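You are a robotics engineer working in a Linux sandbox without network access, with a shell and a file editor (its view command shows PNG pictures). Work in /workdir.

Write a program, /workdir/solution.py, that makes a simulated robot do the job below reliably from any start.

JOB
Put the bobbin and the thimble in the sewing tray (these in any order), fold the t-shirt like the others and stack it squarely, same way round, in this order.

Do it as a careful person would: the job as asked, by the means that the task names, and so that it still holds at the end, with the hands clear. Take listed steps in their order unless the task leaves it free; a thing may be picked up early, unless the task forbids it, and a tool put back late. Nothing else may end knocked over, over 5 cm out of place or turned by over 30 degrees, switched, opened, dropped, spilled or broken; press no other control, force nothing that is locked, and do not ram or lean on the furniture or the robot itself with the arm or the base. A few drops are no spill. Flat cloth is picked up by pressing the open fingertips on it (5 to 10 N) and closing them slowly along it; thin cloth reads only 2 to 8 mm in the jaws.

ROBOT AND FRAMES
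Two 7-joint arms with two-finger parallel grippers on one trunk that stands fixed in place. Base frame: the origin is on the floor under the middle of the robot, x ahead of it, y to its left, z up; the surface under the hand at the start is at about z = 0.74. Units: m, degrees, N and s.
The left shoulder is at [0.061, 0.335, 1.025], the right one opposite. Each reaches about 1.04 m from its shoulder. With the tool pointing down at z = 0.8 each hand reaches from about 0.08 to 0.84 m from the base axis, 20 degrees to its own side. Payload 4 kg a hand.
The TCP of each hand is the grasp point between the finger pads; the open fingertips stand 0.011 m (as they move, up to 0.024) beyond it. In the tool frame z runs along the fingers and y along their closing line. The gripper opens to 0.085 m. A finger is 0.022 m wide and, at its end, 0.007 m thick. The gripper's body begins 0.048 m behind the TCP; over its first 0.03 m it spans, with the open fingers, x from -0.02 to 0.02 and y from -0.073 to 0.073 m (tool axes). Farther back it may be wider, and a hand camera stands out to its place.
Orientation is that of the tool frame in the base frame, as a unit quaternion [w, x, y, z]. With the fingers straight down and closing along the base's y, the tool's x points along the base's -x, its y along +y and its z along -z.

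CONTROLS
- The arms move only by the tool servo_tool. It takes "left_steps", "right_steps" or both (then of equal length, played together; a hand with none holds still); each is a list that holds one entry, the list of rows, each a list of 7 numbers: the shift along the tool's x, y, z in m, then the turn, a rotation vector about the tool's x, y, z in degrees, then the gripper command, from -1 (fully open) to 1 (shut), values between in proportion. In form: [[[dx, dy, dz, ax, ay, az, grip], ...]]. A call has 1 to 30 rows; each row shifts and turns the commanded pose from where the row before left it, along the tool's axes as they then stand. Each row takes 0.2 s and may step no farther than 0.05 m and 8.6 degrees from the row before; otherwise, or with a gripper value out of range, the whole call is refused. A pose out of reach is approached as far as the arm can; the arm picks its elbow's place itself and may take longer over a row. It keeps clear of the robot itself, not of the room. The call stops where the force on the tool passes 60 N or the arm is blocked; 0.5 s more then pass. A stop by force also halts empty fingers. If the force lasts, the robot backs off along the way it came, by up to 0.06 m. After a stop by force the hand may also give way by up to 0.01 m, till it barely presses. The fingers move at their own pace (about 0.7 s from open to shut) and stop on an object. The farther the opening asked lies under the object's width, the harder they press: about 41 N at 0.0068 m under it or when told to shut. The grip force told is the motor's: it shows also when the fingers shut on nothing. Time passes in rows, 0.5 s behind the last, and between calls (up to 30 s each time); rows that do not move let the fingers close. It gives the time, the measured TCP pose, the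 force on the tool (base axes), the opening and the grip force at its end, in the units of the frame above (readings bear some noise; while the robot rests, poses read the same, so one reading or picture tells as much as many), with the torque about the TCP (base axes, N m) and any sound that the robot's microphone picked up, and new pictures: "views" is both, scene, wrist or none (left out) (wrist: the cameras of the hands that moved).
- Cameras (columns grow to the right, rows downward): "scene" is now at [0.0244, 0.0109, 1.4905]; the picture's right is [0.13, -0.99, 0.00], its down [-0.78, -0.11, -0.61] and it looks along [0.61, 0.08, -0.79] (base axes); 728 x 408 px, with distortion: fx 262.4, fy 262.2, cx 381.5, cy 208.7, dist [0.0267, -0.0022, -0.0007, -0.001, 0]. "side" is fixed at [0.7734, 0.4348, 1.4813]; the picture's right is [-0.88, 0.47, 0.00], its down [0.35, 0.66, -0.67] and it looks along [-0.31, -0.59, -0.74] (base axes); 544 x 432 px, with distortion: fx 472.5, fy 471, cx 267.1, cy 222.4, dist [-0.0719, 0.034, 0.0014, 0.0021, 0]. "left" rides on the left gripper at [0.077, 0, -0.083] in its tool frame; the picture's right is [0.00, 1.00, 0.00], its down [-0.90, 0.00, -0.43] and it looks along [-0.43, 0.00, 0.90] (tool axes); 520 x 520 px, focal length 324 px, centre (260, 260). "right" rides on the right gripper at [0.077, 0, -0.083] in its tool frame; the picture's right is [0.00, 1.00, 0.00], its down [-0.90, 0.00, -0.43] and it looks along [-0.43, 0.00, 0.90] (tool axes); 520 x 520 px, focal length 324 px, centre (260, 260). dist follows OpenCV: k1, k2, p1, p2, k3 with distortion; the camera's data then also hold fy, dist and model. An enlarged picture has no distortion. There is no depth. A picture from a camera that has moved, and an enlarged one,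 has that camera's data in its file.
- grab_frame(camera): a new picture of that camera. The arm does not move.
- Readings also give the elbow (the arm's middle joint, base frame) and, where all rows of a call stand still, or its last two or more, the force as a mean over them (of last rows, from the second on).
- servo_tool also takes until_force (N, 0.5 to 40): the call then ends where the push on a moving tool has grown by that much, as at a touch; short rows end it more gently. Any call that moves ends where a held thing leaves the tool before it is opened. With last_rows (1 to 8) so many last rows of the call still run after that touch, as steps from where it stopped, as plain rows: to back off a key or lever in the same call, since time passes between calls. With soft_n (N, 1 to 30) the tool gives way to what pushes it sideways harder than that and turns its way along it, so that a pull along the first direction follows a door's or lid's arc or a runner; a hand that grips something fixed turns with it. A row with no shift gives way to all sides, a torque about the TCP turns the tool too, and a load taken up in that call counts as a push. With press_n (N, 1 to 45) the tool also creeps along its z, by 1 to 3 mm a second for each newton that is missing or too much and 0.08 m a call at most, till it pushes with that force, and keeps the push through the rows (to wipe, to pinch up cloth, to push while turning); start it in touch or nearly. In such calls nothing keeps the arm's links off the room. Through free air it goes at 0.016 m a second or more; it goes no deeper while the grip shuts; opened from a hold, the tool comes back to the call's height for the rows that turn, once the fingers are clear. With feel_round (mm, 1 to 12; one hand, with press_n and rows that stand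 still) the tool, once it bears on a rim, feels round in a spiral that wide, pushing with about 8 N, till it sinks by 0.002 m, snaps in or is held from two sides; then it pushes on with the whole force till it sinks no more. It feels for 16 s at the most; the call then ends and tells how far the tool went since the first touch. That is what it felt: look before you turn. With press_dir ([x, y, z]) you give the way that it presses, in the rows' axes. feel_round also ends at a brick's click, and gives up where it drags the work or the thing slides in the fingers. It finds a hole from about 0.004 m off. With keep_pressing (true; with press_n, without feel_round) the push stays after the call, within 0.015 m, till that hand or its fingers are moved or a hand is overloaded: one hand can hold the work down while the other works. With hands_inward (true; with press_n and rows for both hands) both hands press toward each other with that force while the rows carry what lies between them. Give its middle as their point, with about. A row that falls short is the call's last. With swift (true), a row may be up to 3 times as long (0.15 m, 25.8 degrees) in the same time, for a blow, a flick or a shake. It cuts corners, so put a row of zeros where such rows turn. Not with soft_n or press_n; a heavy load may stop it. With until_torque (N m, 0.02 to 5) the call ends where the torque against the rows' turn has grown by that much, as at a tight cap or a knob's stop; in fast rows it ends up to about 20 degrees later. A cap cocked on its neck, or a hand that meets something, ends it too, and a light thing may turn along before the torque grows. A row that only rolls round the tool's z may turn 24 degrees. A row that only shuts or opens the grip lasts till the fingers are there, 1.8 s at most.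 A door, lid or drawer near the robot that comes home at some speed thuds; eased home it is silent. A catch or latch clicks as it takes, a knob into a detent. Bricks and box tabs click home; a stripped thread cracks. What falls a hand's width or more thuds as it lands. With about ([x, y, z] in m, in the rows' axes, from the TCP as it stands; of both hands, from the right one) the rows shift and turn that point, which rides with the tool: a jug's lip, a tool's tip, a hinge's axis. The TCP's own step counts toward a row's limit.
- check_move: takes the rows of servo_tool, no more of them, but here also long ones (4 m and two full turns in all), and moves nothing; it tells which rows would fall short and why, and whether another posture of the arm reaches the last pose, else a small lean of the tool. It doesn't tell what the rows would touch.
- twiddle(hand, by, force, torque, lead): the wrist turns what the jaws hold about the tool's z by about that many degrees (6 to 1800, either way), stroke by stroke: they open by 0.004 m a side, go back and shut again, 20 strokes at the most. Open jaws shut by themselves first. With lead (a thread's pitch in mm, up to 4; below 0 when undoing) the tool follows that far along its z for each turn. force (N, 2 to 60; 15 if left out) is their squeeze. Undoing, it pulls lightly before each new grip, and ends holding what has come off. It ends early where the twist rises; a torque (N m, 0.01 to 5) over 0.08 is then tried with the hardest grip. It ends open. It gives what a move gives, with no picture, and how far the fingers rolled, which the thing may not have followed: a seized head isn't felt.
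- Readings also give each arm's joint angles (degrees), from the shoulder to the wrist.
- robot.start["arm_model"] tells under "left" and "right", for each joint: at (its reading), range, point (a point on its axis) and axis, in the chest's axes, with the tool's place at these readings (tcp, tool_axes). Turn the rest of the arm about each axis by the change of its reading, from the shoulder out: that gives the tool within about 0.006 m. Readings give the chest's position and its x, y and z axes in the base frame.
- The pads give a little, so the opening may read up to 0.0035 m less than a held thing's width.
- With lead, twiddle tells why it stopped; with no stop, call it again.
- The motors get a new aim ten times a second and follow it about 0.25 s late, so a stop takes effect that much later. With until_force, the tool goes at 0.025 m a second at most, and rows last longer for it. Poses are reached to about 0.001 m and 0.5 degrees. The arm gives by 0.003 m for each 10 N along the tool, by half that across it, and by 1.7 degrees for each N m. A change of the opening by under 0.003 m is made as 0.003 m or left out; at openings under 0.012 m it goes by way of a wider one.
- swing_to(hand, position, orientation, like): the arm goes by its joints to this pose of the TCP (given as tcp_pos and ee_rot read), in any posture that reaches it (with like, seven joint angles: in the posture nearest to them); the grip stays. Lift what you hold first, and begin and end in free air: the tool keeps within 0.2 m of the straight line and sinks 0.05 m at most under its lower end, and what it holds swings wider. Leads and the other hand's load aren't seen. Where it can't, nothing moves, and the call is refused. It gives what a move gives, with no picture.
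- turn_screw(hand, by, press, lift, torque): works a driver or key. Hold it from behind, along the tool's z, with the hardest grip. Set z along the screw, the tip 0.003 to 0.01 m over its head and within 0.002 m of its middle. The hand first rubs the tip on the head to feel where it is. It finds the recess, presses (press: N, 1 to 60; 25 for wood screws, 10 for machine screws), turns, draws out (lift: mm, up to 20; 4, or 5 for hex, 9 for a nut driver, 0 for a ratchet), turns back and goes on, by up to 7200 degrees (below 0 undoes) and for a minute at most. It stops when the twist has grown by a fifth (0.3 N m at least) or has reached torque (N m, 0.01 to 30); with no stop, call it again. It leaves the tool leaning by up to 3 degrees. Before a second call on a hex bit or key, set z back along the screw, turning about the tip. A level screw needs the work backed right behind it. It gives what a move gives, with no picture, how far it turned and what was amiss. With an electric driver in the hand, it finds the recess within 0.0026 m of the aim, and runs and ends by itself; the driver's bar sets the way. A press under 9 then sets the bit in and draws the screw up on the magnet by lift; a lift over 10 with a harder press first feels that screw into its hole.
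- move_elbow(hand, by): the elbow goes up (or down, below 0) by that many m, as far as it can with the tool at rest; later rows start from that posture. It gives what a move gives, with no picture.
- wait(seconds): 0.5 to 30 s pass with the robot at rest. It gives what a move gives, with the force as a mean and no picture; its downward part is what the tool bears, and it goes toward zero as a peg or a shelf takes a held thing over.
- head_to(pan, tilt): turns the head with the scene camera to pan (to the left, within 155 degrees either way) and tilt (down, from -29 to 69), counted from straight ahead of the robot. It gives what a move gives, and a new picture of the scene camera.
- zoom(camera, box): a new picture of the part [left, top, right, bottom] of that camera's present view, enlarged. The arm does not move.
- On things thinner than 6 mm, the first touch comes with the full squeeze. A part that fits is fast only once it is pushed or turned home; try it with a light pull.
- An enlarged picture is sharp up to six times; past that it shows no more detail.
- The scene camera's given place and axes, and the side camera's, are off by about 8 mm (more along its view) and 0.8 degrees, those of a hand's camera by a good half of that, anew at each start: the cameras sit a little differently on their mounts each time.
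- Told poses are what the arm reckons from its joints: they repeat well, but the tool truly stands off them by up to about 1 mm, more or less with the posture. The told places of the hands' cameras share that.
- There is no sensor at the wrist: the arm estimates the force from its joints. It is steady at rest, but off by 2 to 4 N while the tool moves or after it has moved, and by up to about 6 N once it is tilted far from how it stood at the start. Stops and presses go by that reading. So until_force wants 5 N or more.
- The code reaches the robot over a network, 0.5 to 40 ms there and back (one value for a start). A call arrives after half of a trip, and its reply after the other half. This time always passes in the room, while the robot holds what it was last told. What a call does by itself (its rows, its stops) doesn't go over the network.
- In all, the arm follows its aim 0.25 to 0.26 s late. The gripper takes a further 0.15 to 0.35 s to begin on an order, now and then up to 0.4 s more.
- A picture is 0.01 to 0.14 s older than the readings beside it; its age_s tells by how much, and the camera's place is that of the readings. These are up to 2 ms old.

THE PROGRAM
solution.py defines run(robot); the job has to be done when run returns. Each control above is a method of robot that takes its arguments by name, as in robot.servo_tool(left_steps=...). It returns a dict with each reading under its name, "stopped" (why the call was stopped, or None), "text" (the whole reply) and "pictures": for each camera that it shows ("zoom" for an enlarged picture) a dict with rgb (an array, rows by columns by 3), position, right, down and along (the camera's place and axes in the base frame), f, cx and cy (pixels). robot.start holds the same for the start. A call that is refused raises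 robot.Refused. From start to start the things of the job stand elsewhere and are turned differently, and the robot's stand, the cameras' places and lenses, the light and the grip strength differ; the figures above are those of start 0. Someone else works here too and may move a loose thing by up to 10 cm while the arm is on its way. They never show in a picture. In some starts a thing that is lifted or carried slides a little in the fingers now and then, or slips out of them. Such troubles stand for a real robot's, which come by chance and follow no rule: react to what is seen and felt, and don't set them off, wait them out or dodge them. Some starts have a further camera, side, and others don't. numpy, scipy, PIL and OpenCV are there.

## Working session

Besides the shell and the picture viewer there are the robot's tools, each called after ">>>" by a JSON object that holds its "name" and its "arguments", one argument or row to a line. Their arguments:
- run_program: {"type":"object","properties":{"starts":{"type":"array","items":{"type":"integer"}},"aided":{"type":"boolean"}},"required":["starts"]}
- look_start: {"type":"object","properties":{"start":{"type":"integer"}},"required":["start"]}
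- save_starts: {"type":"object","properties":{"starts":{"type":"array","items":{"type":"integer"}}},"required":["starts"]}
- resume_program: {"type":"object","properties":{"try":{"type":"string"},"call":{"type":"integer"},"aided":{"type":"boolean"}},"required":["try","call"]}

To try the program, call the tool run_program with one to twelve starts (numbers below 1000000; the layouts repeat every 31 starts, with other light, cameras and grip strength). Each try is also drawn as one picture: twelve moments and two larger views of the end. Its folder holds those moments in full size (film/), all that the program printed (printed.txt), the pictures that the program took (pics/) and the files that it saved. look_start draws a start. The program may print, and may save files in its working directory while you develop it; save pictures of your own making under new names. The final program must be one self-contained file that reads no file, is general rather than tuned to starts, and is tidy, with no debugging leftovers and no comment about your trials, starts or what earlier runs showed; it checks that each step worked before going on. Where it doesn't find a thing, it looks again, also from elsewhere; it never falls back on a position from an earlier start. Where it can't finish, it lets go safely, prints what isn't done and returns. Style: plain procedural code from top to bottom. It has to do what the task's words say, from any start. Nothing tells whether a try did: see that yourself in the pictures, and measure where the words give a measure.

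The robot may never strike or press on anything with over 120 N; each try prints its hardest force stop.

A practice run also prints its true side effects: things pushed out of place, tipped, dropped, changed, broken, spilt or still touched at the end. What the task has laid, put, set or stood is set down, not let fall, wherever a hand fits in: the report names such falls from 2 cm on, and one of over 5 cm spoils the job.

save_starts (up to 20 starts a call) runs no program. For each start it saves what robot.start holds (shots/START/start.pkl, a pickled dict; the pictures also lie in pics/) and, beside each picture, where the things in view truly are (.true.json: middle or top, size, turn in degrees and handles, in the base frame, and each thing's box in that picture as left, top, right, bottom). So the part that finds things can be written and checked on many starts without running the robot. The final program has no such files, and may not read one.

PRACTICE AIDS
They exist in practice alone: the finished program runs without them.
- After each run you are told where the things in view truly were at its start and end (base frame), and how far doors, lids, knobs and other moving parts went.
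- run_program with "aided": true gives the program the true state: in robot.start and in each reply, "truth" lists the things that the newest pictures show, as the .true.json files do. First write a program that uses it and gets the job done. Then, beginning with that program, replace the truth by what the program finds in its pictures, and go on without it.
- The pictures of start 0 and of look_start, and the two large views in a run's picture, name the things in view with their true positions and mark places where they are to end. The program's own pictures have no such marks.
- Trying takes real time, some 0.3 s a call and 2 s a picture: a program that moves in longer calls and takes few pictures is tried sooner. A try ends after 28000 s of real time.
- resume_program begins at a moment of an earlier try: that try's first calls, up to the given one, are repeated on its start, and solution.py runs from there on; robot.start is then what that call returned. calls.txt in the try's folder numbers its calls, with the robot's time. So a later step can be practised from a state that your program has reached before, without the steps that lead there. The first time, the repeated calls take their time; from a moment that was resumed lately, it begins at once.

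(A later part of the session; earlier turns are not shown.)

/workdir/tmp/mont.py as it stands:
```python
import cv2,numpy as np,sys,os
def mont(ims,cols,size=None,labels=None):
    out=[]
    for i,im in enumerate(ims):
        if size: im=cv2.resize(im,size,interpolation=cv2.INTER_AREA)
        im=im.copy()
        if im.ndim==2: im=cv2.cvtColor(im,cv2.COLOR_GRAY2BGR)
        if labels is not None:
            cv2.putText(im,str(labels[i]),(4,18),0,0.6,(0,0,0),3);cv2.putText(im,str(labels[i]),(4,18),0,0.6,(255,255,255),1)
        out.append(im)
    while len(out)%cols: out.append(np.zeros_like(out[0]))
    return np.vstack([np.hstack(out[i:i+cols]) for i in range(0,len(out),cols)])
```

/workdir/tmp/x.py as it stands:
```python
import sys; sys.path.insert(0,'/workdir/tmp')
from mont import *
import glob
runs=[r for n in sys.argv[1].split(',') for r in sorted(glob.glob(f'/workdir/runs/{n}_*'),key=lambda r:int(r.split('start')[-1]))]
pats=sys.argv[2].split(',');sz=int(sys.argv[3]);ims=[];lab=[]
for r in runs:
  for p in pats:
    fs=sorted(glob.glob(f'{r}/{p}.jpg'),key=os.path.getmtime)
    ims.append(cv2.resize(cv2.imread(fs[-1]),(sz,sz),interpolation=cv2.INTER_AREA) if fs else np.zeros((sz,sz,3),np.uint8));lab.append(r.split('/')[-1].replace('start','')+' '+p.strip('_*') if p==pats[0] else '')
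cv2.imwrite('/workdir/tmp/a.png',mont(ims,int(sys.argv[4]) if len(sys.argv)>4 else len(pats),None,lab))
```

View /workdir/tmp/a.png

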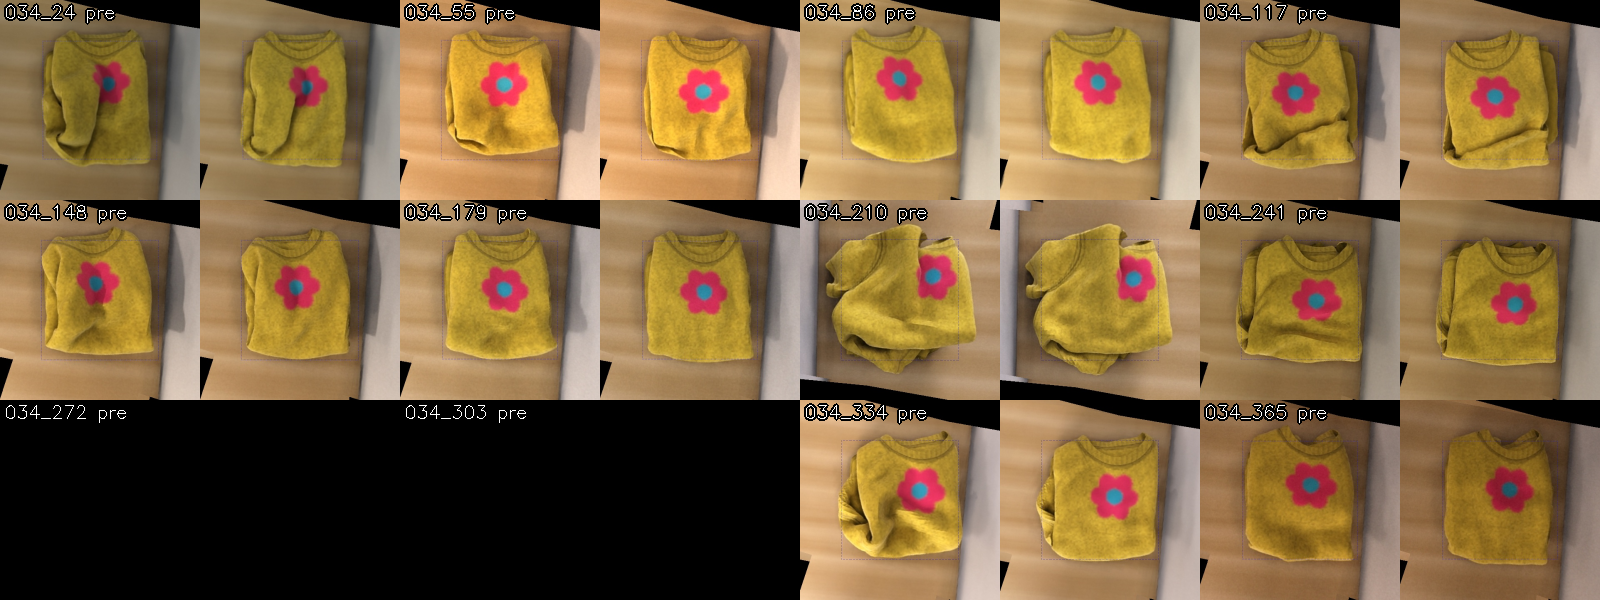

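```bash
cd /workdir && ex(){ sed -n '/^GRIPS/,/^HANG/p;/^def pinch/,/^def taking/p;/^def take_cloth/,/^def choose_lies/p;/^def lay_flat/,/^def spread_shirt/p' $1; }; ex runs/020_start55/solution.py > tmp/o.txt; ex solution.py > tmp/n.txt; diff tmp/o.txt tmp/n.txt | grep '^<' | cut -c1-200 | head -40; python3 tmp/x.py 020 'hang_s*' 260 6
```

```text
< def let_go(robot, hands, onward=None):
<     hold_still(robot, {hand: 0.02 for hand in hands})
< def leaving_keys(last, aside=(0.0, 0.0)):
<     """Back along the fingers, then up."""
<     back = drawn_back(last, 0.025)
<     return [back, np.r_[back[:2] + aside, TABLE_Z + 0.14, back[3:6], FREE]]
<     spots = take_cloth(robot, route, bites, 7, T("slide", 0.0))
<         trace_side("hang", lie)  #D
```

View /workdir/tmp/a.png

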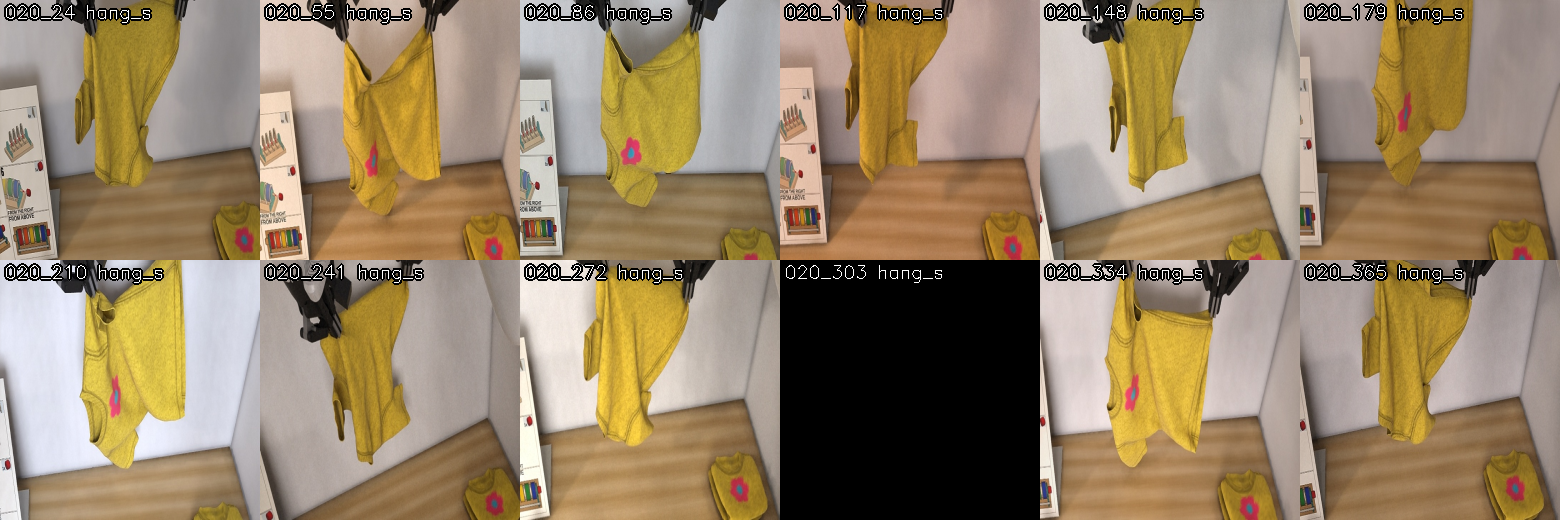

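```bash
cd /workdir && grep -h -A12 "route lay" runs/034_start272/log.txt | grep -v "   " | cut -c1-200; awk '$1>160 && $1<175' runs/034_start272/joints.txt | sed -E 's/\[[^]]*\] (\[[^]]*\]) \[[^]]*\]/\1/g' | cut -c1-150; echo; for r in runs/0[123][0-9]_*; do n=$(grep -c "^[0-9]* grip " $r/log.txt 2>/dev/null); [ "${n:-0}" -gt 2 ] && echo "$r grips $n"; grep -H -E "carry stopped" $r/log.txt 2>/dev/null| cut -c1-150; done; grep -A3 "route lay" runs/034_start303/log.txt | grep -E "route|worst" | cut -c1-200; grep -E "route side|pinch|carry|STOP" runs/034_start210/log.txt | cut -c1-130 | sed -n 6,20p
```

```text
136 route lay 2.632 {'left': 0, 'right': 0} real 217 None
169 carry stopped in row 7 (right hand): the held thing left the tool; the commanded pose is now the measured one (0.0014 0)
192 flat (([0.444 0.037] -103.3) 0.05957 0.1212) top None
192 GIVEUP not flat
160.5 [ 0.522 -0.08   0.769] 0.0202 [ 0.46  -0.285  0.884] 0.0202 
161.4 [ 0.523 -0.08   0.769] 0.0194 [ 0.46  -0.285  0.884] 0.0202 
163.1 [ 0.523 -0.08   0.768] 0.0014 [ 0.46  -0.285  0.884] 0.0202 
164.6 [ 0.522 -0.078  0.77 ] 0.0014 [ 0.476 -0.237  0.768] 0.0194 
165.5 [ 0.522 -0.078  0.77 ] 0.0014 [ 0.477 -0.236  0.766] 0.0202 
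166.8 [ 0.522 -0.078  0.77 ] 0.0014 [ 0.477 -0.236  0.766] 0.0014 
168.7 [ 0.43  -0.043  0.965] 0.0014 [ 0.47  -0.27   0.956] 0 stopped in row 7 (right hand): the held thing left the tool; the commanded pose is now th
171.1 [ 0.287 -0.131  0.772] 0.0014 [ 0.422 -0.33   0.772] 0 
172.3 [ 0.288 -0.131  0.772] 0.0194 [ 0.422 -0.33   0.772] 0.0202 
173.7 [ 0.288 -0.131  0.864] 0.0194 [ 0.421 -0.33   0.864] 0.0202 

runs/020_start24 grips 3
runs/020_start55/log.txt:330 carry stopped in row 28 (left hand): the held thing left the tool; the commanded pose is now the measured one (0 0.0031)
runs/028_start1/log.txt:400 carry stopped in row 11 (right hand): the arm was blocked (upper arm on something outside); the commanded pose is now the 
runs/028_start13 grips 3
runs/029_start1/log.txt:478 carry stopped in row 11 (right hand): the arm was blocked (upper arm on something outside); the commanded pose is now the 
runs/029_start7/log.txt:154 carry stopped in row 4 (right hand): the held thing left the tool; the commanded pose is now the measured one (0.0016 0)
runs/034_start272/log.txt:169 carry stopped in row 7 (right hand): the held thing left the tool; the commanded pose is now the measured one (0.0014 0)
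145 route lay 1618 {'left': 0, 'right': 0} real 265 None
145 worst (arms -0.3@1 l.J6 -2.8@5 l.reach -0.1@7 l.side -2.4@12 l.trunk -0.9@5 r.J6 0.2@9)
145 route lay 1670 {'left': 0, 'right': 0} real 276 None
145 worst (arms -1.3@3 l.J6 -2.9@5 l.side -2.6@1 l.table -0.8@3 l.trunk -1.7@5 r.J6 -0.2@1)
145 route lay 1668 {'left': 0, 'right': 0} real 285 None
145 worst (arms -1.1@1 l.J6 -3.4@5 l.side -2.3@12 l.trunk -1.4@5)
145 route lay 1662 {'left': 0, 'right': 0} real 292 None
145 worst (arms -0.1@2 l.J6 -2.3@5 l.reach -0.3@6 l.side -3.1@1 l.table -1.7@3 l.trunk -0.1@5)
234 route side 3.551 {'left': 1, 'right': 0} real 541 (-138.3 186.5)
255 pinch left [  0.283  -0.088   0.743 131.586  -0.324   0.397] 0.0032 20.6
259 pinch right [   0.375   -0.297    0.742 -263.191   -0.105    0.4  ] 0.0027 20.7
262 carry None (0.0032 0.0027)
287 route side 28.68 {'left': 0, 'right': 1} real 664 (-26.26 -6.909)
308 pinch left [  0.665  -0.106   0.745 248.821  -3.424 -13.898] 0.0024 20.7
312 pinch right [  0.575  -0.308   0.743 -97.218  -0.321  -3.795] 0.0027 20.9
317 carry None (0.0024 0.0027)
388 pinch left [  0.438  -0.336   0.745 132.215   5.887  -6.245] 0.0036 21.6
392 pinch right [   0.496   -0.339    0.746 -186.713  -15.785    1.732] 0.002 20.3
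396 carry None (0.0036 0.0016)
481 carry None (0.0052)
485 carry None (0.0052)
508 STOP stopped in row 2 (right hand): the held thing left the tool; the commanded pose is now the measured one [-16.   5.   4. 1
```

```bash
cd /workdir && grep -E "mount|heap|lies" runs/034_start303/log.txt | cut -c1-330; python3 - <<'E'
import cv2,numpy as np,glob
f=lambda p:cv2.imread(sorted(glob.glob(p))[0])
a=[f('runs/034_start272/heap_*.jpg'),f('runs/034_start272/heapH_*.jpg'),cv2.resize(f('runs/034_start303/map.jpg'),(960,480))]
cv2.imwrite('tmp/a.png',np.hstack([cv2.resize(x,(x.shape[1]*480//x.shape[0],480)) for x in a]))
E
```

```text
60 mount ([2.  5.2 1.1 0.1 0.2 0.1] [-0.5  3.   7.2  0.1 -0.1  0.1]) table (-0.2237 0.2505) (0.8965 0.2156) tray ([0.482 0.089] 0 [0.126 0.098]) pile ([ 0.617 -0.418] -173 [0.169 0.17 ]) rest ([  0.32    0.111   1.02  139.776   0.      0.   ] [   0.379   -0.447    1.02  -200.224    0.       0.   ])
95 set [   0.51     0.089    0.754 -179.885   -4.93     1.371] stopped in row 8 (right hand): the force on the tool changed by as much as was asked; the commanded pose now lies on the row's line, as far along as the tool got
121 set [   0.457    0.09     0.75  -180.805   -8.581    3.042] stopped in row 8 (right hand): the force on the tool changed by as much as was asked; the commanded pose now lies on the row's line, as far along as the tool got
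130 lies (0.00569 [ 0.511 -0.315] 99.78 0.03078 0.02823)
145 heap (79.09 67.57 57.4 39.93 37.5) top None
```

View /workdir/tmp/a.png

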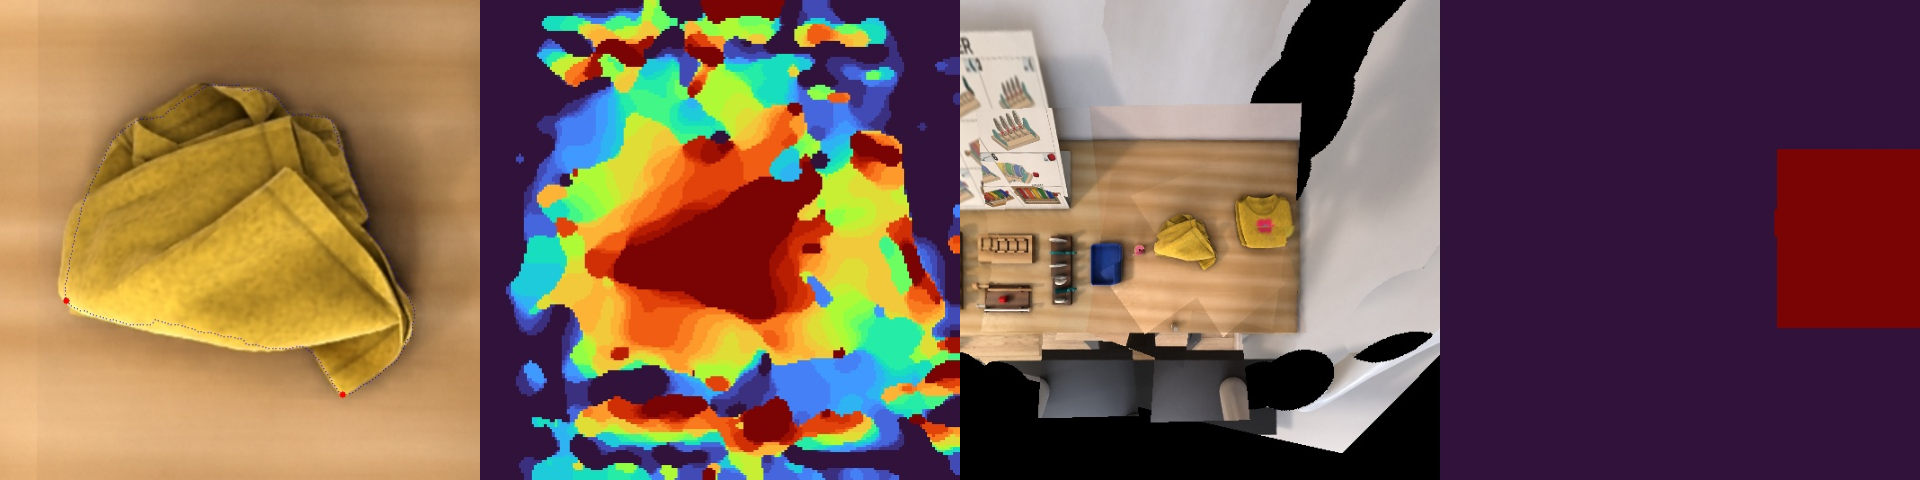

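```bash
cd /workdir && for r in runs/034_* runs/029_*; do echo "$(basename $r) $(grep -h ' mount' $r/log.txt | sed 's/.*table/table/; s/rest.*//; s/tray.*pile/pile/') $(grep -h '^[0-9]* pile' $r/log.txt | tail -1 | sed 's/.*\] \[\(.*\)\] \[.*/seams \1/')"; done; ls runs/034_start303/pics | head -30 | tr '\n' ' '; ls tmp/*.py | tr '\n' ' '
```

```text
034_start117 table (-0.1957 0.2534) (0.8954 0.5419) pile ([ 0.616 -0.419] 4 [0.166 0.163])  seams 3.469 1.863 1.995 1.991
034_start148 table (0.241 0.2511) (0.8951 0.5459) pile ([ 0.618 -0.419] 4 [0.168 0.164])  seams 3.346 1.888 1.928 2.   
034_start179 table (-0.1563 0.2522) (0.8962 0.5418) pile ([ 0.618 -0.42 ] 4 [0.166 0.161])  seams 3.478 1.891 1.992 2.017
034_start210 table (0.1406 0.254) (0.896 0.5209) pile ([ 0.619 -0.409] -179 [0.169 0.165])  seams 2.308 2.    2.641 2.   
034_start24 table (-0.3148 0.2542) (0.8962 0.5375) pile ([ 0.617 -0.418] 4 [0.166 0.16 ])  seams 3.413 1.799 1.805 1.987
034_start241 table (0.2693 0.2519) (0.8939 0.5457) pile ([ 0.617 -0.418] 4 [0.167 0.164])  seams 3.602 1.93  2.005 2.   
034_start272 table (-0.2648 0.2588) (0.8968 0.541) pile ([ 0.618 -0.419] 4 [0.168 0.164])  seams 3.435 1.826 2.04  2.   
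034_start303 table (-0.2237 0.2505) (0.8965 0.2156) pile ([ 0.617 -0.418] -173 [0.169 0.17 ])  seams 2.239 2.    3.784 2.   
034_start334 table (0.2466 0.2577) (0.8957 0.5427) pile ([ 0.618 -0.418] 5 [0.167 0.163])  seams 2.696 1.858 1.969 2.   
034_start365 table (0.2873 0.2496) (0.8936 0.546) pile ([ 0.617 -0.42 ] 4 [0.166 0.161])  seams 3.61  2.04  2.087 2.044
034_start55 table (-0.2178 0.2534) (0.8954 0.5415) pile ([ 0.617 -0.42 ] 5 [0.168 0.164])  seams 2.6   1.905 2.002 2.   
034_start86 table (0.1885 0.2541) (0.8941 0.5443) pile ([ 0.618 -0.421] 4 [0.166 0.162])  seams 3.216 1.794 1.945 1.96 
029_start0 table (-0.2382 0.4022) (1.046 0.4898) pile ([ 0.733 -0.321] 5 [0.166 0.163])  seams 3.615 1.817 1.932 1.986
029_start1 table (-0.3375 0.3046) (0.9466 0.4891) pile ([ 0.505 -0.345] 23 [0.166 0.161])  seams 3.832 1.774 1.877 1.921
029_start10 table (-0.3041 0.3553) (0.9953 0.7389) pile ([ 0.644 -0.601] 33 [0.164 0.161])  seams 4.116 1.671 1.824 1.928
029_start12 table (-0.2107 0.4042) (1.048 0.5905) pile ([ 0.63  -0.421] -17 [0.166 0.162])  seams 1.594 1.932 1.904 3.952
029_start13 table (-0.2118 0.1996) (0.8436 0.491) pile ([ 0.475 -0.371] 16 [0.163 0.16 ])  seams 4.599 1.717 1.902 1.94 
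029_start18 table (0.2265 0.3036) (0.9456 0.5468) pile ([ 0.54  -0.387] -12 [0.166 0.162])  seams 1.717 1.914 1.872 4.238
029_start2 table (-0.2556 0.2019) (0.8459 0.4905) pile ([ 0.492 -0.359] 3 [0.166 0.161])  seams 3.349 1.654 1.887 1.855
029_start23 table (-0.2356 0.3984) (1.044 0.5384) pile ([ 0.664 -0.39 ] -33 [0.164 0.16 ])  seams 1.989 2.106 2.15  4.444
029_start28 table (0.3043 0.2526) (0.8946 0.6461) pile ([ 0.585 -0.484] -22 [0.167 0.16 ])  seams 1.977 2.093 2.047 2.893
029_start30 table (0.1925 0.3993) (1.045 0.4951) pile ([ 0.697 -0.348] 10 [0.166 0.16 ])  seams 3.573 1.7   1.929 1.924
029_start4 table (0.1002 0.4042) (1.046 0.545) pile ([ 0.607 -0.385] -23 [0.165 0.163])  seams 1.614 1.961 1.865 4.079
029_start7 table (-0.2195 0.3546) (0.9966 0.5405) pile ([ 0.553 -0.401] 14 [0.166 0.162])  seams 3.965 1.839 1.975 1.807
000_left.json 000_left.png 000_right.json 000_right.png 000_scene.json 000_scene.png 000_side.json 000_side.png 005_left.json 005_left.png 008_left.json 008_left.png 012_left.json 012_left.png 016_right.json 016_right.png 017_scene.json 017_scene.png 020_right.json 020_right.png 024_right.json 024_right.png 028_right.json 028_right.png 032_right.json 032_right.png 046_right.json 046_right.png 050_right.json 050_right.png tmp/cal.py tmp/corner.py tmp/dry.py tmp/dry2.py tmp/dsum.py tmp/ik.py tmp/kin.py tmp/last.py tmp/mont.py tmp/off.py tmp/sol_dry.py tmp/t1.py tmp/t10.py tmp/t11.py tmp/t12.py tmp/t13.py tmp/t2.py tmp/t20.py tmp/t21.py tmp/t3.py tmp/t30.py tmp/t31.py tmp/t4.py tmp/t5.py tmp/t6.py tmp/t7.py tmp/t8.py tmp/t9.py tmp/tab.py tmp/tab2.py tmp/up.py tmp/v.py tmp/x.py 
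```

```bash
cd /workdir && ls && wc -l src/* dev/* && cat build.sh bx.sh && cat src/a_base.py
```

```text
__pycache__
build.sh
bx.sh
dev
dry.sh
dry2.sh
pics
runs
shots
solution.py
src
src_029
src_old
start0
tmp
   462 src/a_base.py
   165 src/b_sight.py
   222 src/c_scene.py
   131 src/d_parts.py
   289 src/e_shirt.py
   282 src/e_zfold.py
    26 src/f_run.py
    44 dev/e1.py
    39 dev/e2.py
    55 dev/e3.py
    33 dev/e3a.py
    82 dev/e4.py
    58 dev/e5.py
    45 dev/exp.py
    76 dev/hooks.py
    36 dev/k1.py
   107 dev/lib0.py
    38 dev/lib1.py
    40 dev/lib2.py
     2 dev/var.py
   149 dev/x0.py
  2381 total
#!/bin/sh
cd /workdir
cat src/a_base.py src/b_sight.py src/c_scene.py src/d_parts.py src/e_shirt.py src/e_zfold.py src/f_run.py dev/hooks.py dev/var.py > solution.py
#!/bin/sh
cd /workdir
./build.sh; cat dev/exp.py >> solution.py; echo "XT=$1" >> solution.py
import itertools

import numpy as np
import cv2
from scipy import ndimage
from scipy.optimize import least_squares
from scipy.spatial import cKDTree
from scipy.spatial.transform import Rotation

HANDS = ("left", "right")
TABLE_Z = 0.74
TIP = 0.024                  # shut fingertips beyond the TCP
WRIST = 0.31                 # wrist joint behind the TCP
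ARM_REACH = 0.729            # from the shoulder to the wrist joint
TRUNK = 0.05                 # radius that the arms keep out of
UNSAFE = 1000.0              # the cost of a way that is not safe
STRAIGHT_DOWN = np.diag([-1.0, 1.0, -1.0])

state = {}


class GiveUp(Exception):
    """A step failed and there is no way left to put it right."""


# ---------------------------------------------------------------- geometry

def heading(degrees):
    a = np.radians(degrees)
    return np.stack([np.cos(a), np.sin(a)], -1)


def bearing(v):
    v = np.asarray(v)
    return np.degrees(np.arctan2(v[..., 1], v[..., 0]))


def wrap(degrees, period=360.0):
    return (degrees + period / 2) % period - period / 2


def norm(v):
    return np.linalg.norm(v, axis=-1)


def at_height(xy, height):
    """The point that far above the table."""
    xy = np.asarray(xy, float)
    return np.concatenate([xy[..., :2], np.broadcast_to(TABLE_Z + np.asarray(height, float), xy.shape[:-1])[..., None]], -1)


def turn(vector):
    """Rotation matrices from rotation vectors (radians)."""
    vector = np.asarray(vector, float)
    return Rotation.from_rotvec(vector.reshape(-1, 3)).as_matrix().reshape(vector.shape[:-1] + (3, 3))


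def turn_of(matrix):
    return Rotation.from_matrix(matrix.reshape(-1, 3, 3)).as_rotvec().reshape(matrix.shape[:-2] + (3,))


def tool_axes(yaw, lean=(0.0, 0.0)):
    """Fingers down, turned by yaw, then tipped by the level vector lean (degrees) toward where it points."""
    yaw, lean = np.radians(yaw), np.radians(lean)
    tilt = np.stack([lean[..., 1], -lean[..., 0], 0 * lean[..., 0]], -1)
    return turn(tilt) @ turn(np.multiply.outer(yaw, [0.0, 0.0, 1.0])) @ STRAIGHT_DOWN


def grip_for(opening):
    return float(np.clip(1 - 2 * opening / 0.085, -1, 1))


def tip_beyond_tcp(opening):
    return float(np.sqrt(0.05713 ** 2 - (opening / 2 - 0.0049) ** 2)) - 0.0325


# ---------------------------------------------------------------- arm model

def chain(hand, joints):
    """Joint points, joint axes, TCP and tool axes for an array of joint readings."""
    model = state["model"][hand]
    angles = np.radians(joints - model["at"])
    rot = np.broadcast_to(np.eye(3), angles.shape[:-1] + (3, 3))
    shift = np.zeros(angles.shape[:-1] + (3,)) + state["chest"]
    points, axes = [], []
    for i in range(7):
        point, axis = model["point"][i], model["axis"][i]
        points.append(rot @ point + shift)
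        axes.append(rot @ axis)
        k = np.cross(np.eye(3), axis)
        a = angles[..., i, None, None]
        rot = rot @ (np.eye(3) + np.sin(a) * k + (1 - np.cos(a)) * (k @ k))
        shift = points[-1] - rot @ point
    return np.stack(points, -2), np.stack(axes, -2), rot @ model["tcp"] + shift, rot @ model["tool_axes"].T


def follow(hand, joints, places, axes):
    """The joints along ways of poses (way, step, ...), moving as little as they can, as the arm does."""
    q = np.broadcast_to(joints, (len(places), 7)).astype(float)
    track = []
    for step in range(places.shape[1]):
        for _ in range(2):
            points, directions, tcp, rot = chain(hand, q)
            jacobian = np.concatenate([np.cross(directions, tcp[:, None] - points), directions], -1)
            off = axes[:, step] @ rot.transpose(0, 2, 1)
            twist = np.stack([off[:, 2, 1] - off[:, 1, 2], off[:, 0, 2] - off[:, 2, 0], off[:, 1, 0] - off[:, 0, 1]], -1)
            error = np.concatenate([places[:, step] - tcp, twist / 2], -1)
            weights = np.linalg.solve(jacobian.transpose(0, 2, 1) @ jacobian + 1e-4 * np.eye(6), error[..., None])
            q = q + np.clip(np.degrees(jacobian @ weights)[..., 0], -25, 25)
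        track.append(q)
    return np.stack(track, 1)


# A "spot" is a hand's pose as six numbers: the shut fingertips' x, y, z, then yaw and lean as in tool_axes.

def spot(xy, height, yaw, lean=(0.0, 0.0)):
    return np.array([xy[0], xy[1], TABLE_Z + height, yaw, lean[0], lean[1]], float)


def poses_of(spots):
    axes = tool_axes(spots[..., 3], spots[..., 4:6])
    return spots[..., :3] - TIP * axes[..., 2], axes


def between(a, b, steps):
    """Even steps from a (left out) to b; a and b may be arrays of spots."""
    share = np.arange(1, steps + 1)[:, None] / steps
    return a[..., None, :] + (b - a)[..., None, :] * share


# Balls round the gripper, its camera and the wrist: x, y, z in the tool frame and radius.
HAND_BALLS = np.array([[0, 0, 0.008, 0.016], [0, 0.022, -0.04, 0.026], [0, -0.022, -0.04, 0.026],
                       [0, 0.028, -0.082, 0.032], [0, -0.028, -0.082, 0.032], [0.08, 0, -0.095, 0.026],
                       [-0.05, 0, -0.11, 0.027], [0.058, 0, -0.17, 0.032],
                       [0, 0, -0.13, 0.047], [0, 0, -0.19, 0.048], [0, 0, -0.25, 0.048], [0, 0, -0.31, 0.056]])
ARM_RADII = np.array([0.05, 0.05, 0.052, 0.072, 0.06, 0.055, 0.052])
RADII = np.concatenate([HAND_BALLS[:, 3], ARM_RADII])


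def balls(hand, joints):
    """The middles of the balls that wrap the arm; their sizes are RADII."""
    points, _, tcp, rot = chain(hand, joints)
    shoulder, elbow, wrist = points[..., 1, :], points[..., 3, :], points[..., 5, :]
    arm = [wrist + (elbow - wrist) * k for k in (0.25, 0.5, 0.75, 1.0)]
    arm += [elbow + (shoulder - elbow) * k for k in (0.2, 0.4, 0.6)]
    return np.concatenate([tcp[..., None, :] + HAND_BALLS[:, :3] @ np.swapaxes(rot, -1, -2), np.stack(arm, -2)], -2)


def margins(hand, joints, spots):
    """The room kept along ways of spots (way, step, 6) by the reach, each joint and the arm's bulk, in cm or in
    steps of 4 degrees, below 0 where the way is not safe. Also gives the joints along the ways."""
    places, axes = poses_of(spots)
    stretch = places - WRIST * axes[..., 2] - state["chest"] - state["model"][hand]["point"][1]
    length = norm(stretch)[..., None]
    track = follow(hand, joints, places - stretch * np.maximum(1 - ARM_REACH / length, 0), axes)
    low, high = state["model"][hand]["range"].T
    spare = np.minimum(track - low - [10, 10, 10, 0, 10, 8, 12], high - track - [10, 10, 10, 3, 10, 8, 12]) / 4
    spare[..., 5] = np.minimum(spare[..., 5], (track[..., 5] - 14) / 4)
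    return np.concatenate([(ARM_REACH - length) * 100, spare, room_gap(balls(hand, track)) * 100], -1), track


def room_gap(middles):
    """The least gaps between an arm's balls and the table top, the trunk, the walls and the tall things on the table."""
    gaps = [(middles[..., 1:, 2] - TABLE_Z - RADII[1:]).min(-1) * 4, (norm(middles[..., :2]) - RADII - TRUNK).min(-1)]
    for normal, offset in state["walls"]:
        gaps.append((middles[..., :2] @ normal - offset - RADII - state["doubt"]).min(-1))
    if "clutter" in state:
        corner, cell, distances = state["clutter"]
        cells = np.moveaxis((middles[..., 1:, :] - corner) / cell, -1, 0)
        gaps.append((ndimage.map_coordinates(distances, cells, order=1, mode="nearest") - RADII[1:]).min(-1) * 2)
    return np.stack(gaps, -1)


def arms_gap(left_joints, right_joints):
    """The gap between each ball of either arm and the other arm."""
    a, b = balls("left", left_joints), balls("right", right_joints)
    squares = (a * a).sum(-1)[..., :, None] + (b * b).sum(-1)[..., None, :] - 2 * a @ np.swapaxes(b, -1, -2)
    gaps = np.sqrt(np.maximum(squares, 0)) - RADII[:, None] - RADII
    return np.concatenate([gaps.min(-1), gaps.min(-2)], -1)


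def safety(ways, joints):
    """All margins (way, step, figure) of ways {hand: (way, step, 6)} played together from these joints; a hand with
    joints but no way holds still. Also gives the joints along the ways."""
    figures, tracks = [], {hand: q[None, None] for hand, q in joints.items()}
    for hand in ways:
        margin, tracks[hand] = margins(hand, joints[hand], ways[hand])
        figures.append(margin)
    if len(tracks) == 2:
        figures.append(arms_gap(tracks["left"], tracks["right"]) * 100)
    return np.concatenate(figures, -1), tracks


def legs_of(corners, step, angle):
    """Into how many steps each leg between the corners (hand, corner, 6) has to be cut."""
    legs = np.diff(corners, axis=1)
    roll, tip = abs(legs[..., 3]), norm(legs[..., 4:6])
    turning = np.hypot(roll, tip) + 0.25 * np.minimum(roll, tip)
    return np.maximum(np.ceil(np.maximum(norm(legs[..., :3]) / step, turning / angle).max(0) - 1e-6), 1).astype(int)


def cut(corners, counts):
    return np.concatenate([between(corners[..., i, :], corners[..., i + 1, :], n) for i, n in enumerate(counts)], -2)


# A "key" is a spot and three more numbers that tell how readily it gives, in degrees: in yaw, in lean across the
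# closing line and in lean along it.
FREE, LOOSE, STEADY, FIRM, PINCH = (60, 40, 40), (30, 35, 35), (12, 35, 35), (12, 20, 15), (10, 22, 2.5)


def key(xy, height, yaw, give, lean=(0.0, 0.0)):
    return np.r_[spot(xy, height, yaw, lean), give]


def bend(keys, others):
    """Bends the keys {hand: (key, 9)} as little as it takes to make the way through them safe, with the other hands
    at the given joints. Gives the cost, the bent spots and the joints at the first of them."""
    hands = list(keys)
    given = np.array([keys[hand] for hand in hands])
    slack, shape = given[..., 6:], given[..., 6:].shape
    openers = [easy_pose(hand, keys[hand][0]) for hand in hands]
    joints = {**others, **{hand: opener[1] for hand, opener in zip(hands, openers)}}
    corners = np.concatenate([[opener[0][None] for opener in openers], given[..., :6]], 1)
    counts = np.r_[4, legs_of(corners[:, 1:], 0.07, 22.0)]

    def trial(changes):
        turned = changes.reshape((-1,) + shape) * slack
        bent = np.repeat(corners[None], len(turned), 0)
        bent[:, :, 1:, 3] += turned[..., 0]
        yaw = bent[:, :, 1:, 3]
        bent[:, :, 1:, 4:6] += turned[..., 1:2] * heading(yaw) + turned[..., 2:3] * heading(yaw + 90)
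        bent[:, :, 0, 3] = bent[:, :, 1, 3]
        ways = cut(bent, counts)
        figures, tracks = safety({hand: ways[:, i] for i, hand in enumerate(hands)}, joints)
        figures = figures[:, 3:].reshape(len(figures), -1)
        misses = [changes, 0.4 * np.diff(turned, axis=2).reshape(len(turned), -1) / 20, 1.5 * np.minimum(figures - 1.0, 0)]
        return np.concatenate(misses, 1), figures.min(1), bent, tracks

    size = int(np.prod(shape))
    changes, shares = np.zeros(size), np.array([0, 0.03, 0.1, 0.25, 0.5, 0.75, 1.0])[:, None]
    misses, least, bent, tracks = trial(changes[None])
    best = 0
    for _ in range(20 if misses.any() else 0):
        probes = trial(changes + np.vstack([np.zeros(size), 0.02 * np.eye(size)]))[0]
        slopes = (probes[1:] - probes[0]) / 0.02
        step = np.linalg.solve(slopes @ slopes.T + 0.5 * np.eye(size), -slopes @ probes[0])
        step *= min(1.0, 35 / max(abs(step * slack.ravel()).max(), 1e-9))
        misses, least, bent, tracks = trial(changes + shares * step)
        costs = (misses ** 2).sum(1)
        best = int(np.argmin(costs))
        changes = changes + shares[best] * step
        if costs[best] > 0.98 * costs[0]:
            break
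    cost = (misses[best] ** 2).sum() + (UNSAFE if least[best] < 0 else 0)
    return cost, dict(zip(hands, bent[best, :, 1:])), {hand: tracks[hand][best, 3] for hand in hands}


def plan(options):
    """The cheapest safe way among the options {hand: [(cost, keys)]}, each also tried with the hand turned half
    round; a hand with none rests. Gives the cost, the spots, the first joints and which option each hand took."""
    others = {hand: state["rest"][hand][1] for hand in HANDS if hand not in options}
    alone = []
    for hand, choices in options.items():
        found = []
        for number, (cost, keys) in enumerate(choices):
            keys = np.array(keys)
            rolls = keys[:, 3] - middle_yaw(hand, keys)
            half_turns = sorted(range(-720, 721, 180), key=lambda more: abs(rolls + more).max())
            for more in half_turns[:1 + (abs(rolls + half_turns[1]).max() < 175)]:
                turned = keys + more * np.eye(9)[3]
                result = bend({hand: turned}, others)
                found.append((cost + result[0], cost, turned, number, result))
        alone.append(sorted(found, key=lambda choice: choice[0]))
    best = None
    for choices in sorted(itertools.product(*alone), key=lambda choices: sum(choice[0] for choice in choices))[:6]:
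        if best and best[0] < sum(choice[0] for choice in choices) + 1.0:
            break
        cost, spots, joints = choices[0][4] if others else bend({h: c[2] for h, c in zip(options, choices)}, others)
        cost += sum(choice[1] for choice in choices)
        if not best or cost < best[0]:
            best = cost, spots, joints, {hand: choice[3] for hand, choice in zip(options, choices)}
    return best


# ---------------------------------------------------------------- motion

def note(reply):
    state["now"] = reply
    trace_note(reply)  #D
    return reply


def joints_of(hand):
    return np.array(state["now"][hand + "_joint angles"], float)


def opening(hand):
    return state["now"][hand + "_opening"]


def pose(hand):
    w, x, y, z = state["now"][hand + "_ee_rot"]
    return np.array(state["now"][hand + "_tcp_pos"], float), Rotation.from_quat([x, y, z, w]).as_matrix()


def shoulder(hand):
    return state["chest"][:2] + state["model"][hand]["point"][0][:2]


def middle_yaw(hand, xy):
    """The yaw at which the wrist's roll is in the middle of its range."""
    return bearing(np.asarray(xy)[..., :2] - shoulder(hand)) + (180 if hand == "left" else -180)


def here(hand):
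    place, axes = pose(hand)
    along = axes[:, 2]
    lean = np.degrees(np.arccos(np.clip(-along[2], -1, 1))) * along[:2] / max(norm(along[:2]), 1e-9)
    yaw = bearing(-(tool_axes(0.0, lean) @ STRAIGHT_DOWN).T @ axes[:, 0])
    tip = place + TIP * along
    guess = middle_yaw(hand, tip) + joints_of(hand)[6] * (-1 if hand == "left" else 1)
    return np.array([*tip, guess + wrap(yaw - guess), *lean])


def easy_pose(hand, where):
    """A spot well within reach on the way to this one, and about the joints for it with the elbow up."""
    side = 1 if hand == "right" else -1
    az = bearing(where[:2] - shoulder(hand))
    joints = np.array([side * az, 20, 0, 90, 0, 70, side * (where[3] - middle_yaw(hand, where))])
    return spot(shoulder(hand) + 0.48 * heading(az), 0.2, where[3]), joints


def elbow_up(hand, where):
    """The joints that hold the hand at this spot with the elbow up."""
    first, joints = easy_pose(hand, where)
    return margins(hand, joints, between(first, where, 6)[None])[1][0, -1]


def play(robot, ways, **options):
    """Runs the ways {hand: (places, axes)}, with each hand's grip as last set. Gives why they ended early, or None."""
    count, done = len(next(iter(ways.values()))[0]), 0
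    for _ in range(count // 30 + 4):
        steps = {}
        for hand, (places, turns) in ways.items():
            place, axes = pose(hand)
            places, turns = np.vstack([place, places[done:done + 30]]), np.concatenate([axes[None], turns[done:done + 30]])
            shift = np.einsum("nji,nj->ni", turns[:-1], np.diff(places, axis=0))
            twist = np.degrees(turn_of(turns[:-1].transpose(0, 2, 1) @ turns[1:]))
            share = np.minimum(0.0495 / np.maximum(norm(shift), 1e-9), 1), np.minimum(8.5 / np.maximum(norm(twist), 1e-9), 1)
            rows = np.c_[shift * share[0][:, None], twist * share[1][:, None], np.full(len(shift), state["grip"][hand])]
            steps[hand + "_steps"] = [rows.tolist()]
        given = {name: value for name, value in options.items() if name != "views" or done + 30 >= count}
        stopped = note(robot.servo_tool(**steps, **given))["stopped"]
        if stopped and not ("left the tool" in stopped and min(state["grip"][hand] for hand in ways) < 0.9):
            return stopped
        done += 30 if not stopped else int(np.argmin(sum(norm(way[0][done:done + 30] - pose(hand)[0]) for hand, way in ways.items())))
        if done >= count:
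            return None
    return stopped


def hold_still(robot, openings, rows=1, **options):
    """Rows that only set the fingers of these hands; an opening of 0 shuts them."""
    for hand, width in openings.items():
        state["grip"][hand] = grip_for(width)
    steps = {hand + "_steps": [[[0, 0, 0, 0, 0, 0, state["grip"][hand]]] * rows] for hand in openings}
    return note(robot.servo_tool(**steps, **options))


def glide(robot, goals, step=0.044, **options):
    """Straight legs through the goals {hand: spots}. Gives why the arms stopped short, or None."""
    corners = np.array([np.vstack([here(hand), goal]) for hand, goal in goals.items()])
    ways = cut(corners, legs_of(corners, step, 8.0))
    return play(robot, {hand: poses_of(way) for hand, way in zip(goals, ways)}, **options)


def stretch_of(spots, first, last=None):
    return {hand: way[first:last] for hand, way in spots.items()}


def raised(where, by):
    return where + by * np.eye(len(where))[2]


def drawn_back(where, by):
    """The spot that far back along the fingers."""
    return where - by * np.r_[tool_axes(where[3], where[4:6])[:, 2], np.zeros(len(where) - 3)]


def swing(robot, hand, joints, where=None, splits=2):
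    """One swing by the joints; where the robot finds no way, in halves and at last by rows."""
    place, axes = chain(hand, joints)[2:] if where is None else poses_of(where)
    x, y, z, w = Rotation.from_matrix(axes).as_quat()
    try:
        return not note(robot.swing_to(hand=hand, position=place.tolist(), orientation=[w, x, y, z], like=joints.tolist()))["stopped"]
    except robot.Refused as e:
        trace("refused", hand, joints_of(hand), joints, str(e))  #D
        if splits:
            return swing(robot, hand, (joints + joints_of(hand)) / 2, None, splits - 1) and swing(robot, hand, joints, where, splits - 1)
        way = between(joints_of(hand), joints, int(abs(joints - joints_of(hand)).sum() / 3) + 1)
        return not play(robot, {hand: chain(hand, way)[2:]})


def swings_between(hand, joints, end):
    """The joints to swing through from these joints {hand: joints} to end, with the arm lifted at either end where
    that keeps it clearer. Gives their cost, the room that they keep and the joints."""
    start, lift, options = joints[hand], np.eye(7)[1], []
    lack = min(room_gap(balls(hand, start[None])).min(), 0)
    for first, last in ((0, 0), (0, 14), (14, 0), (14, 14), (0, 26), (26, 0), (26, 26)):
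        stops = [start - first * lift] * (first > 0) + [end - last * lift] * (last > 0) + [end]
        way = {**joints, hand: cut(np.array([start] + stops), [16] * len(stops))[1:-2]}
        room = min(room_gap(balls(hand, way[hand])).min() - lack, 0.012)
        apart = min(arms_gap(way["left"], way["right"]).min(), 0.012)
        options.append((0.003 * len(stops) + 3 * (0.012 - room) + 0.012 - apart, room, stops))
        if min(room, apart) > (0.0 if lack else 0.01):
            break
    return min(options, key=lambda option: option[0])


def travel(robot, goals):
    """Swings empty hands to the goals {hand: (spot, joints)} and a hand with none to its rest, by way of the rests
    where the way is not clear. A swing keeps clear of the other arm by itself, but not of the room."""
    goals = {**state["rest"], **goals}
    for attempt in range(3):
        plans = []
        for resting in ([], ["left"], ["right"], ["left", "right"], ["right", "left"])[3 * min(attempt, 1):]:
            for order in (HANDS, HANDS[::-1]):
                joints, swings, total, least = {hand: joints_of(hand) for hand in HANDS}, [], 0.0, 1.0
                for hand, (where, end) in [(h, state["rest"][h]) for h in resting] + [(h, goals[h]) for h in order]:
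                    if abs(end - joints[hand]).max() > 1.5:
                        cost, room, stops = swings_between(hand, joints, end)
                        swings += [(hand, stop, None) for stop in stops[:-1]] + [(hand, end, where)]
                        joints[hand], total, least = end, total + cost, min(least, room)
                plans.append((total, least, swings))
            if min(plan[0] for plan in plans) < 0.013:
                break
        total, least, swings = min(plans, key=lambda plan: plan[0])
        if total > 0.03: trace("tight travel", total, least, [(h, e.round()) for h, e, w in swings])  #D
        if least > -0.03 and all(swing(robot, *one) for one in swings):
            return
        for hand in HANDS:
            glide(robot, {hand: [drawn_back(here(hand), 0.04)]})
    raise GiveUp("the arms found no clear way")


def set_out(robot, route):
    """Brings the hands to the first spots of a planned route and gives its spots."""
    cost, spots, joints, _ = route
    if cost >= UNSAFE:
        raise GiveUp("the work is out of the arms' safe reach")
    travel(robot, {hand: (spots[hand][0], joints[hand]) for hand in spots})
    return spots


def begin(robot):
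    start = note(robot.start)
    state["chest"] = np.array(start["chest position"], float)
    state["model"] = {hand: {key: np.array(value, float) for key, value in start["arm_model"][hand].items()} for hand in HANDS}
    for model in state["model"].values():
        model["axis"] /= norm(model["axis"])[:, None]
    state["grip"] = {hand: -1.0 for hand in HANDS}
    state["walls"], state["doubt"], state["mount"], state["casts"] = [], 0.03, {}, {}
```

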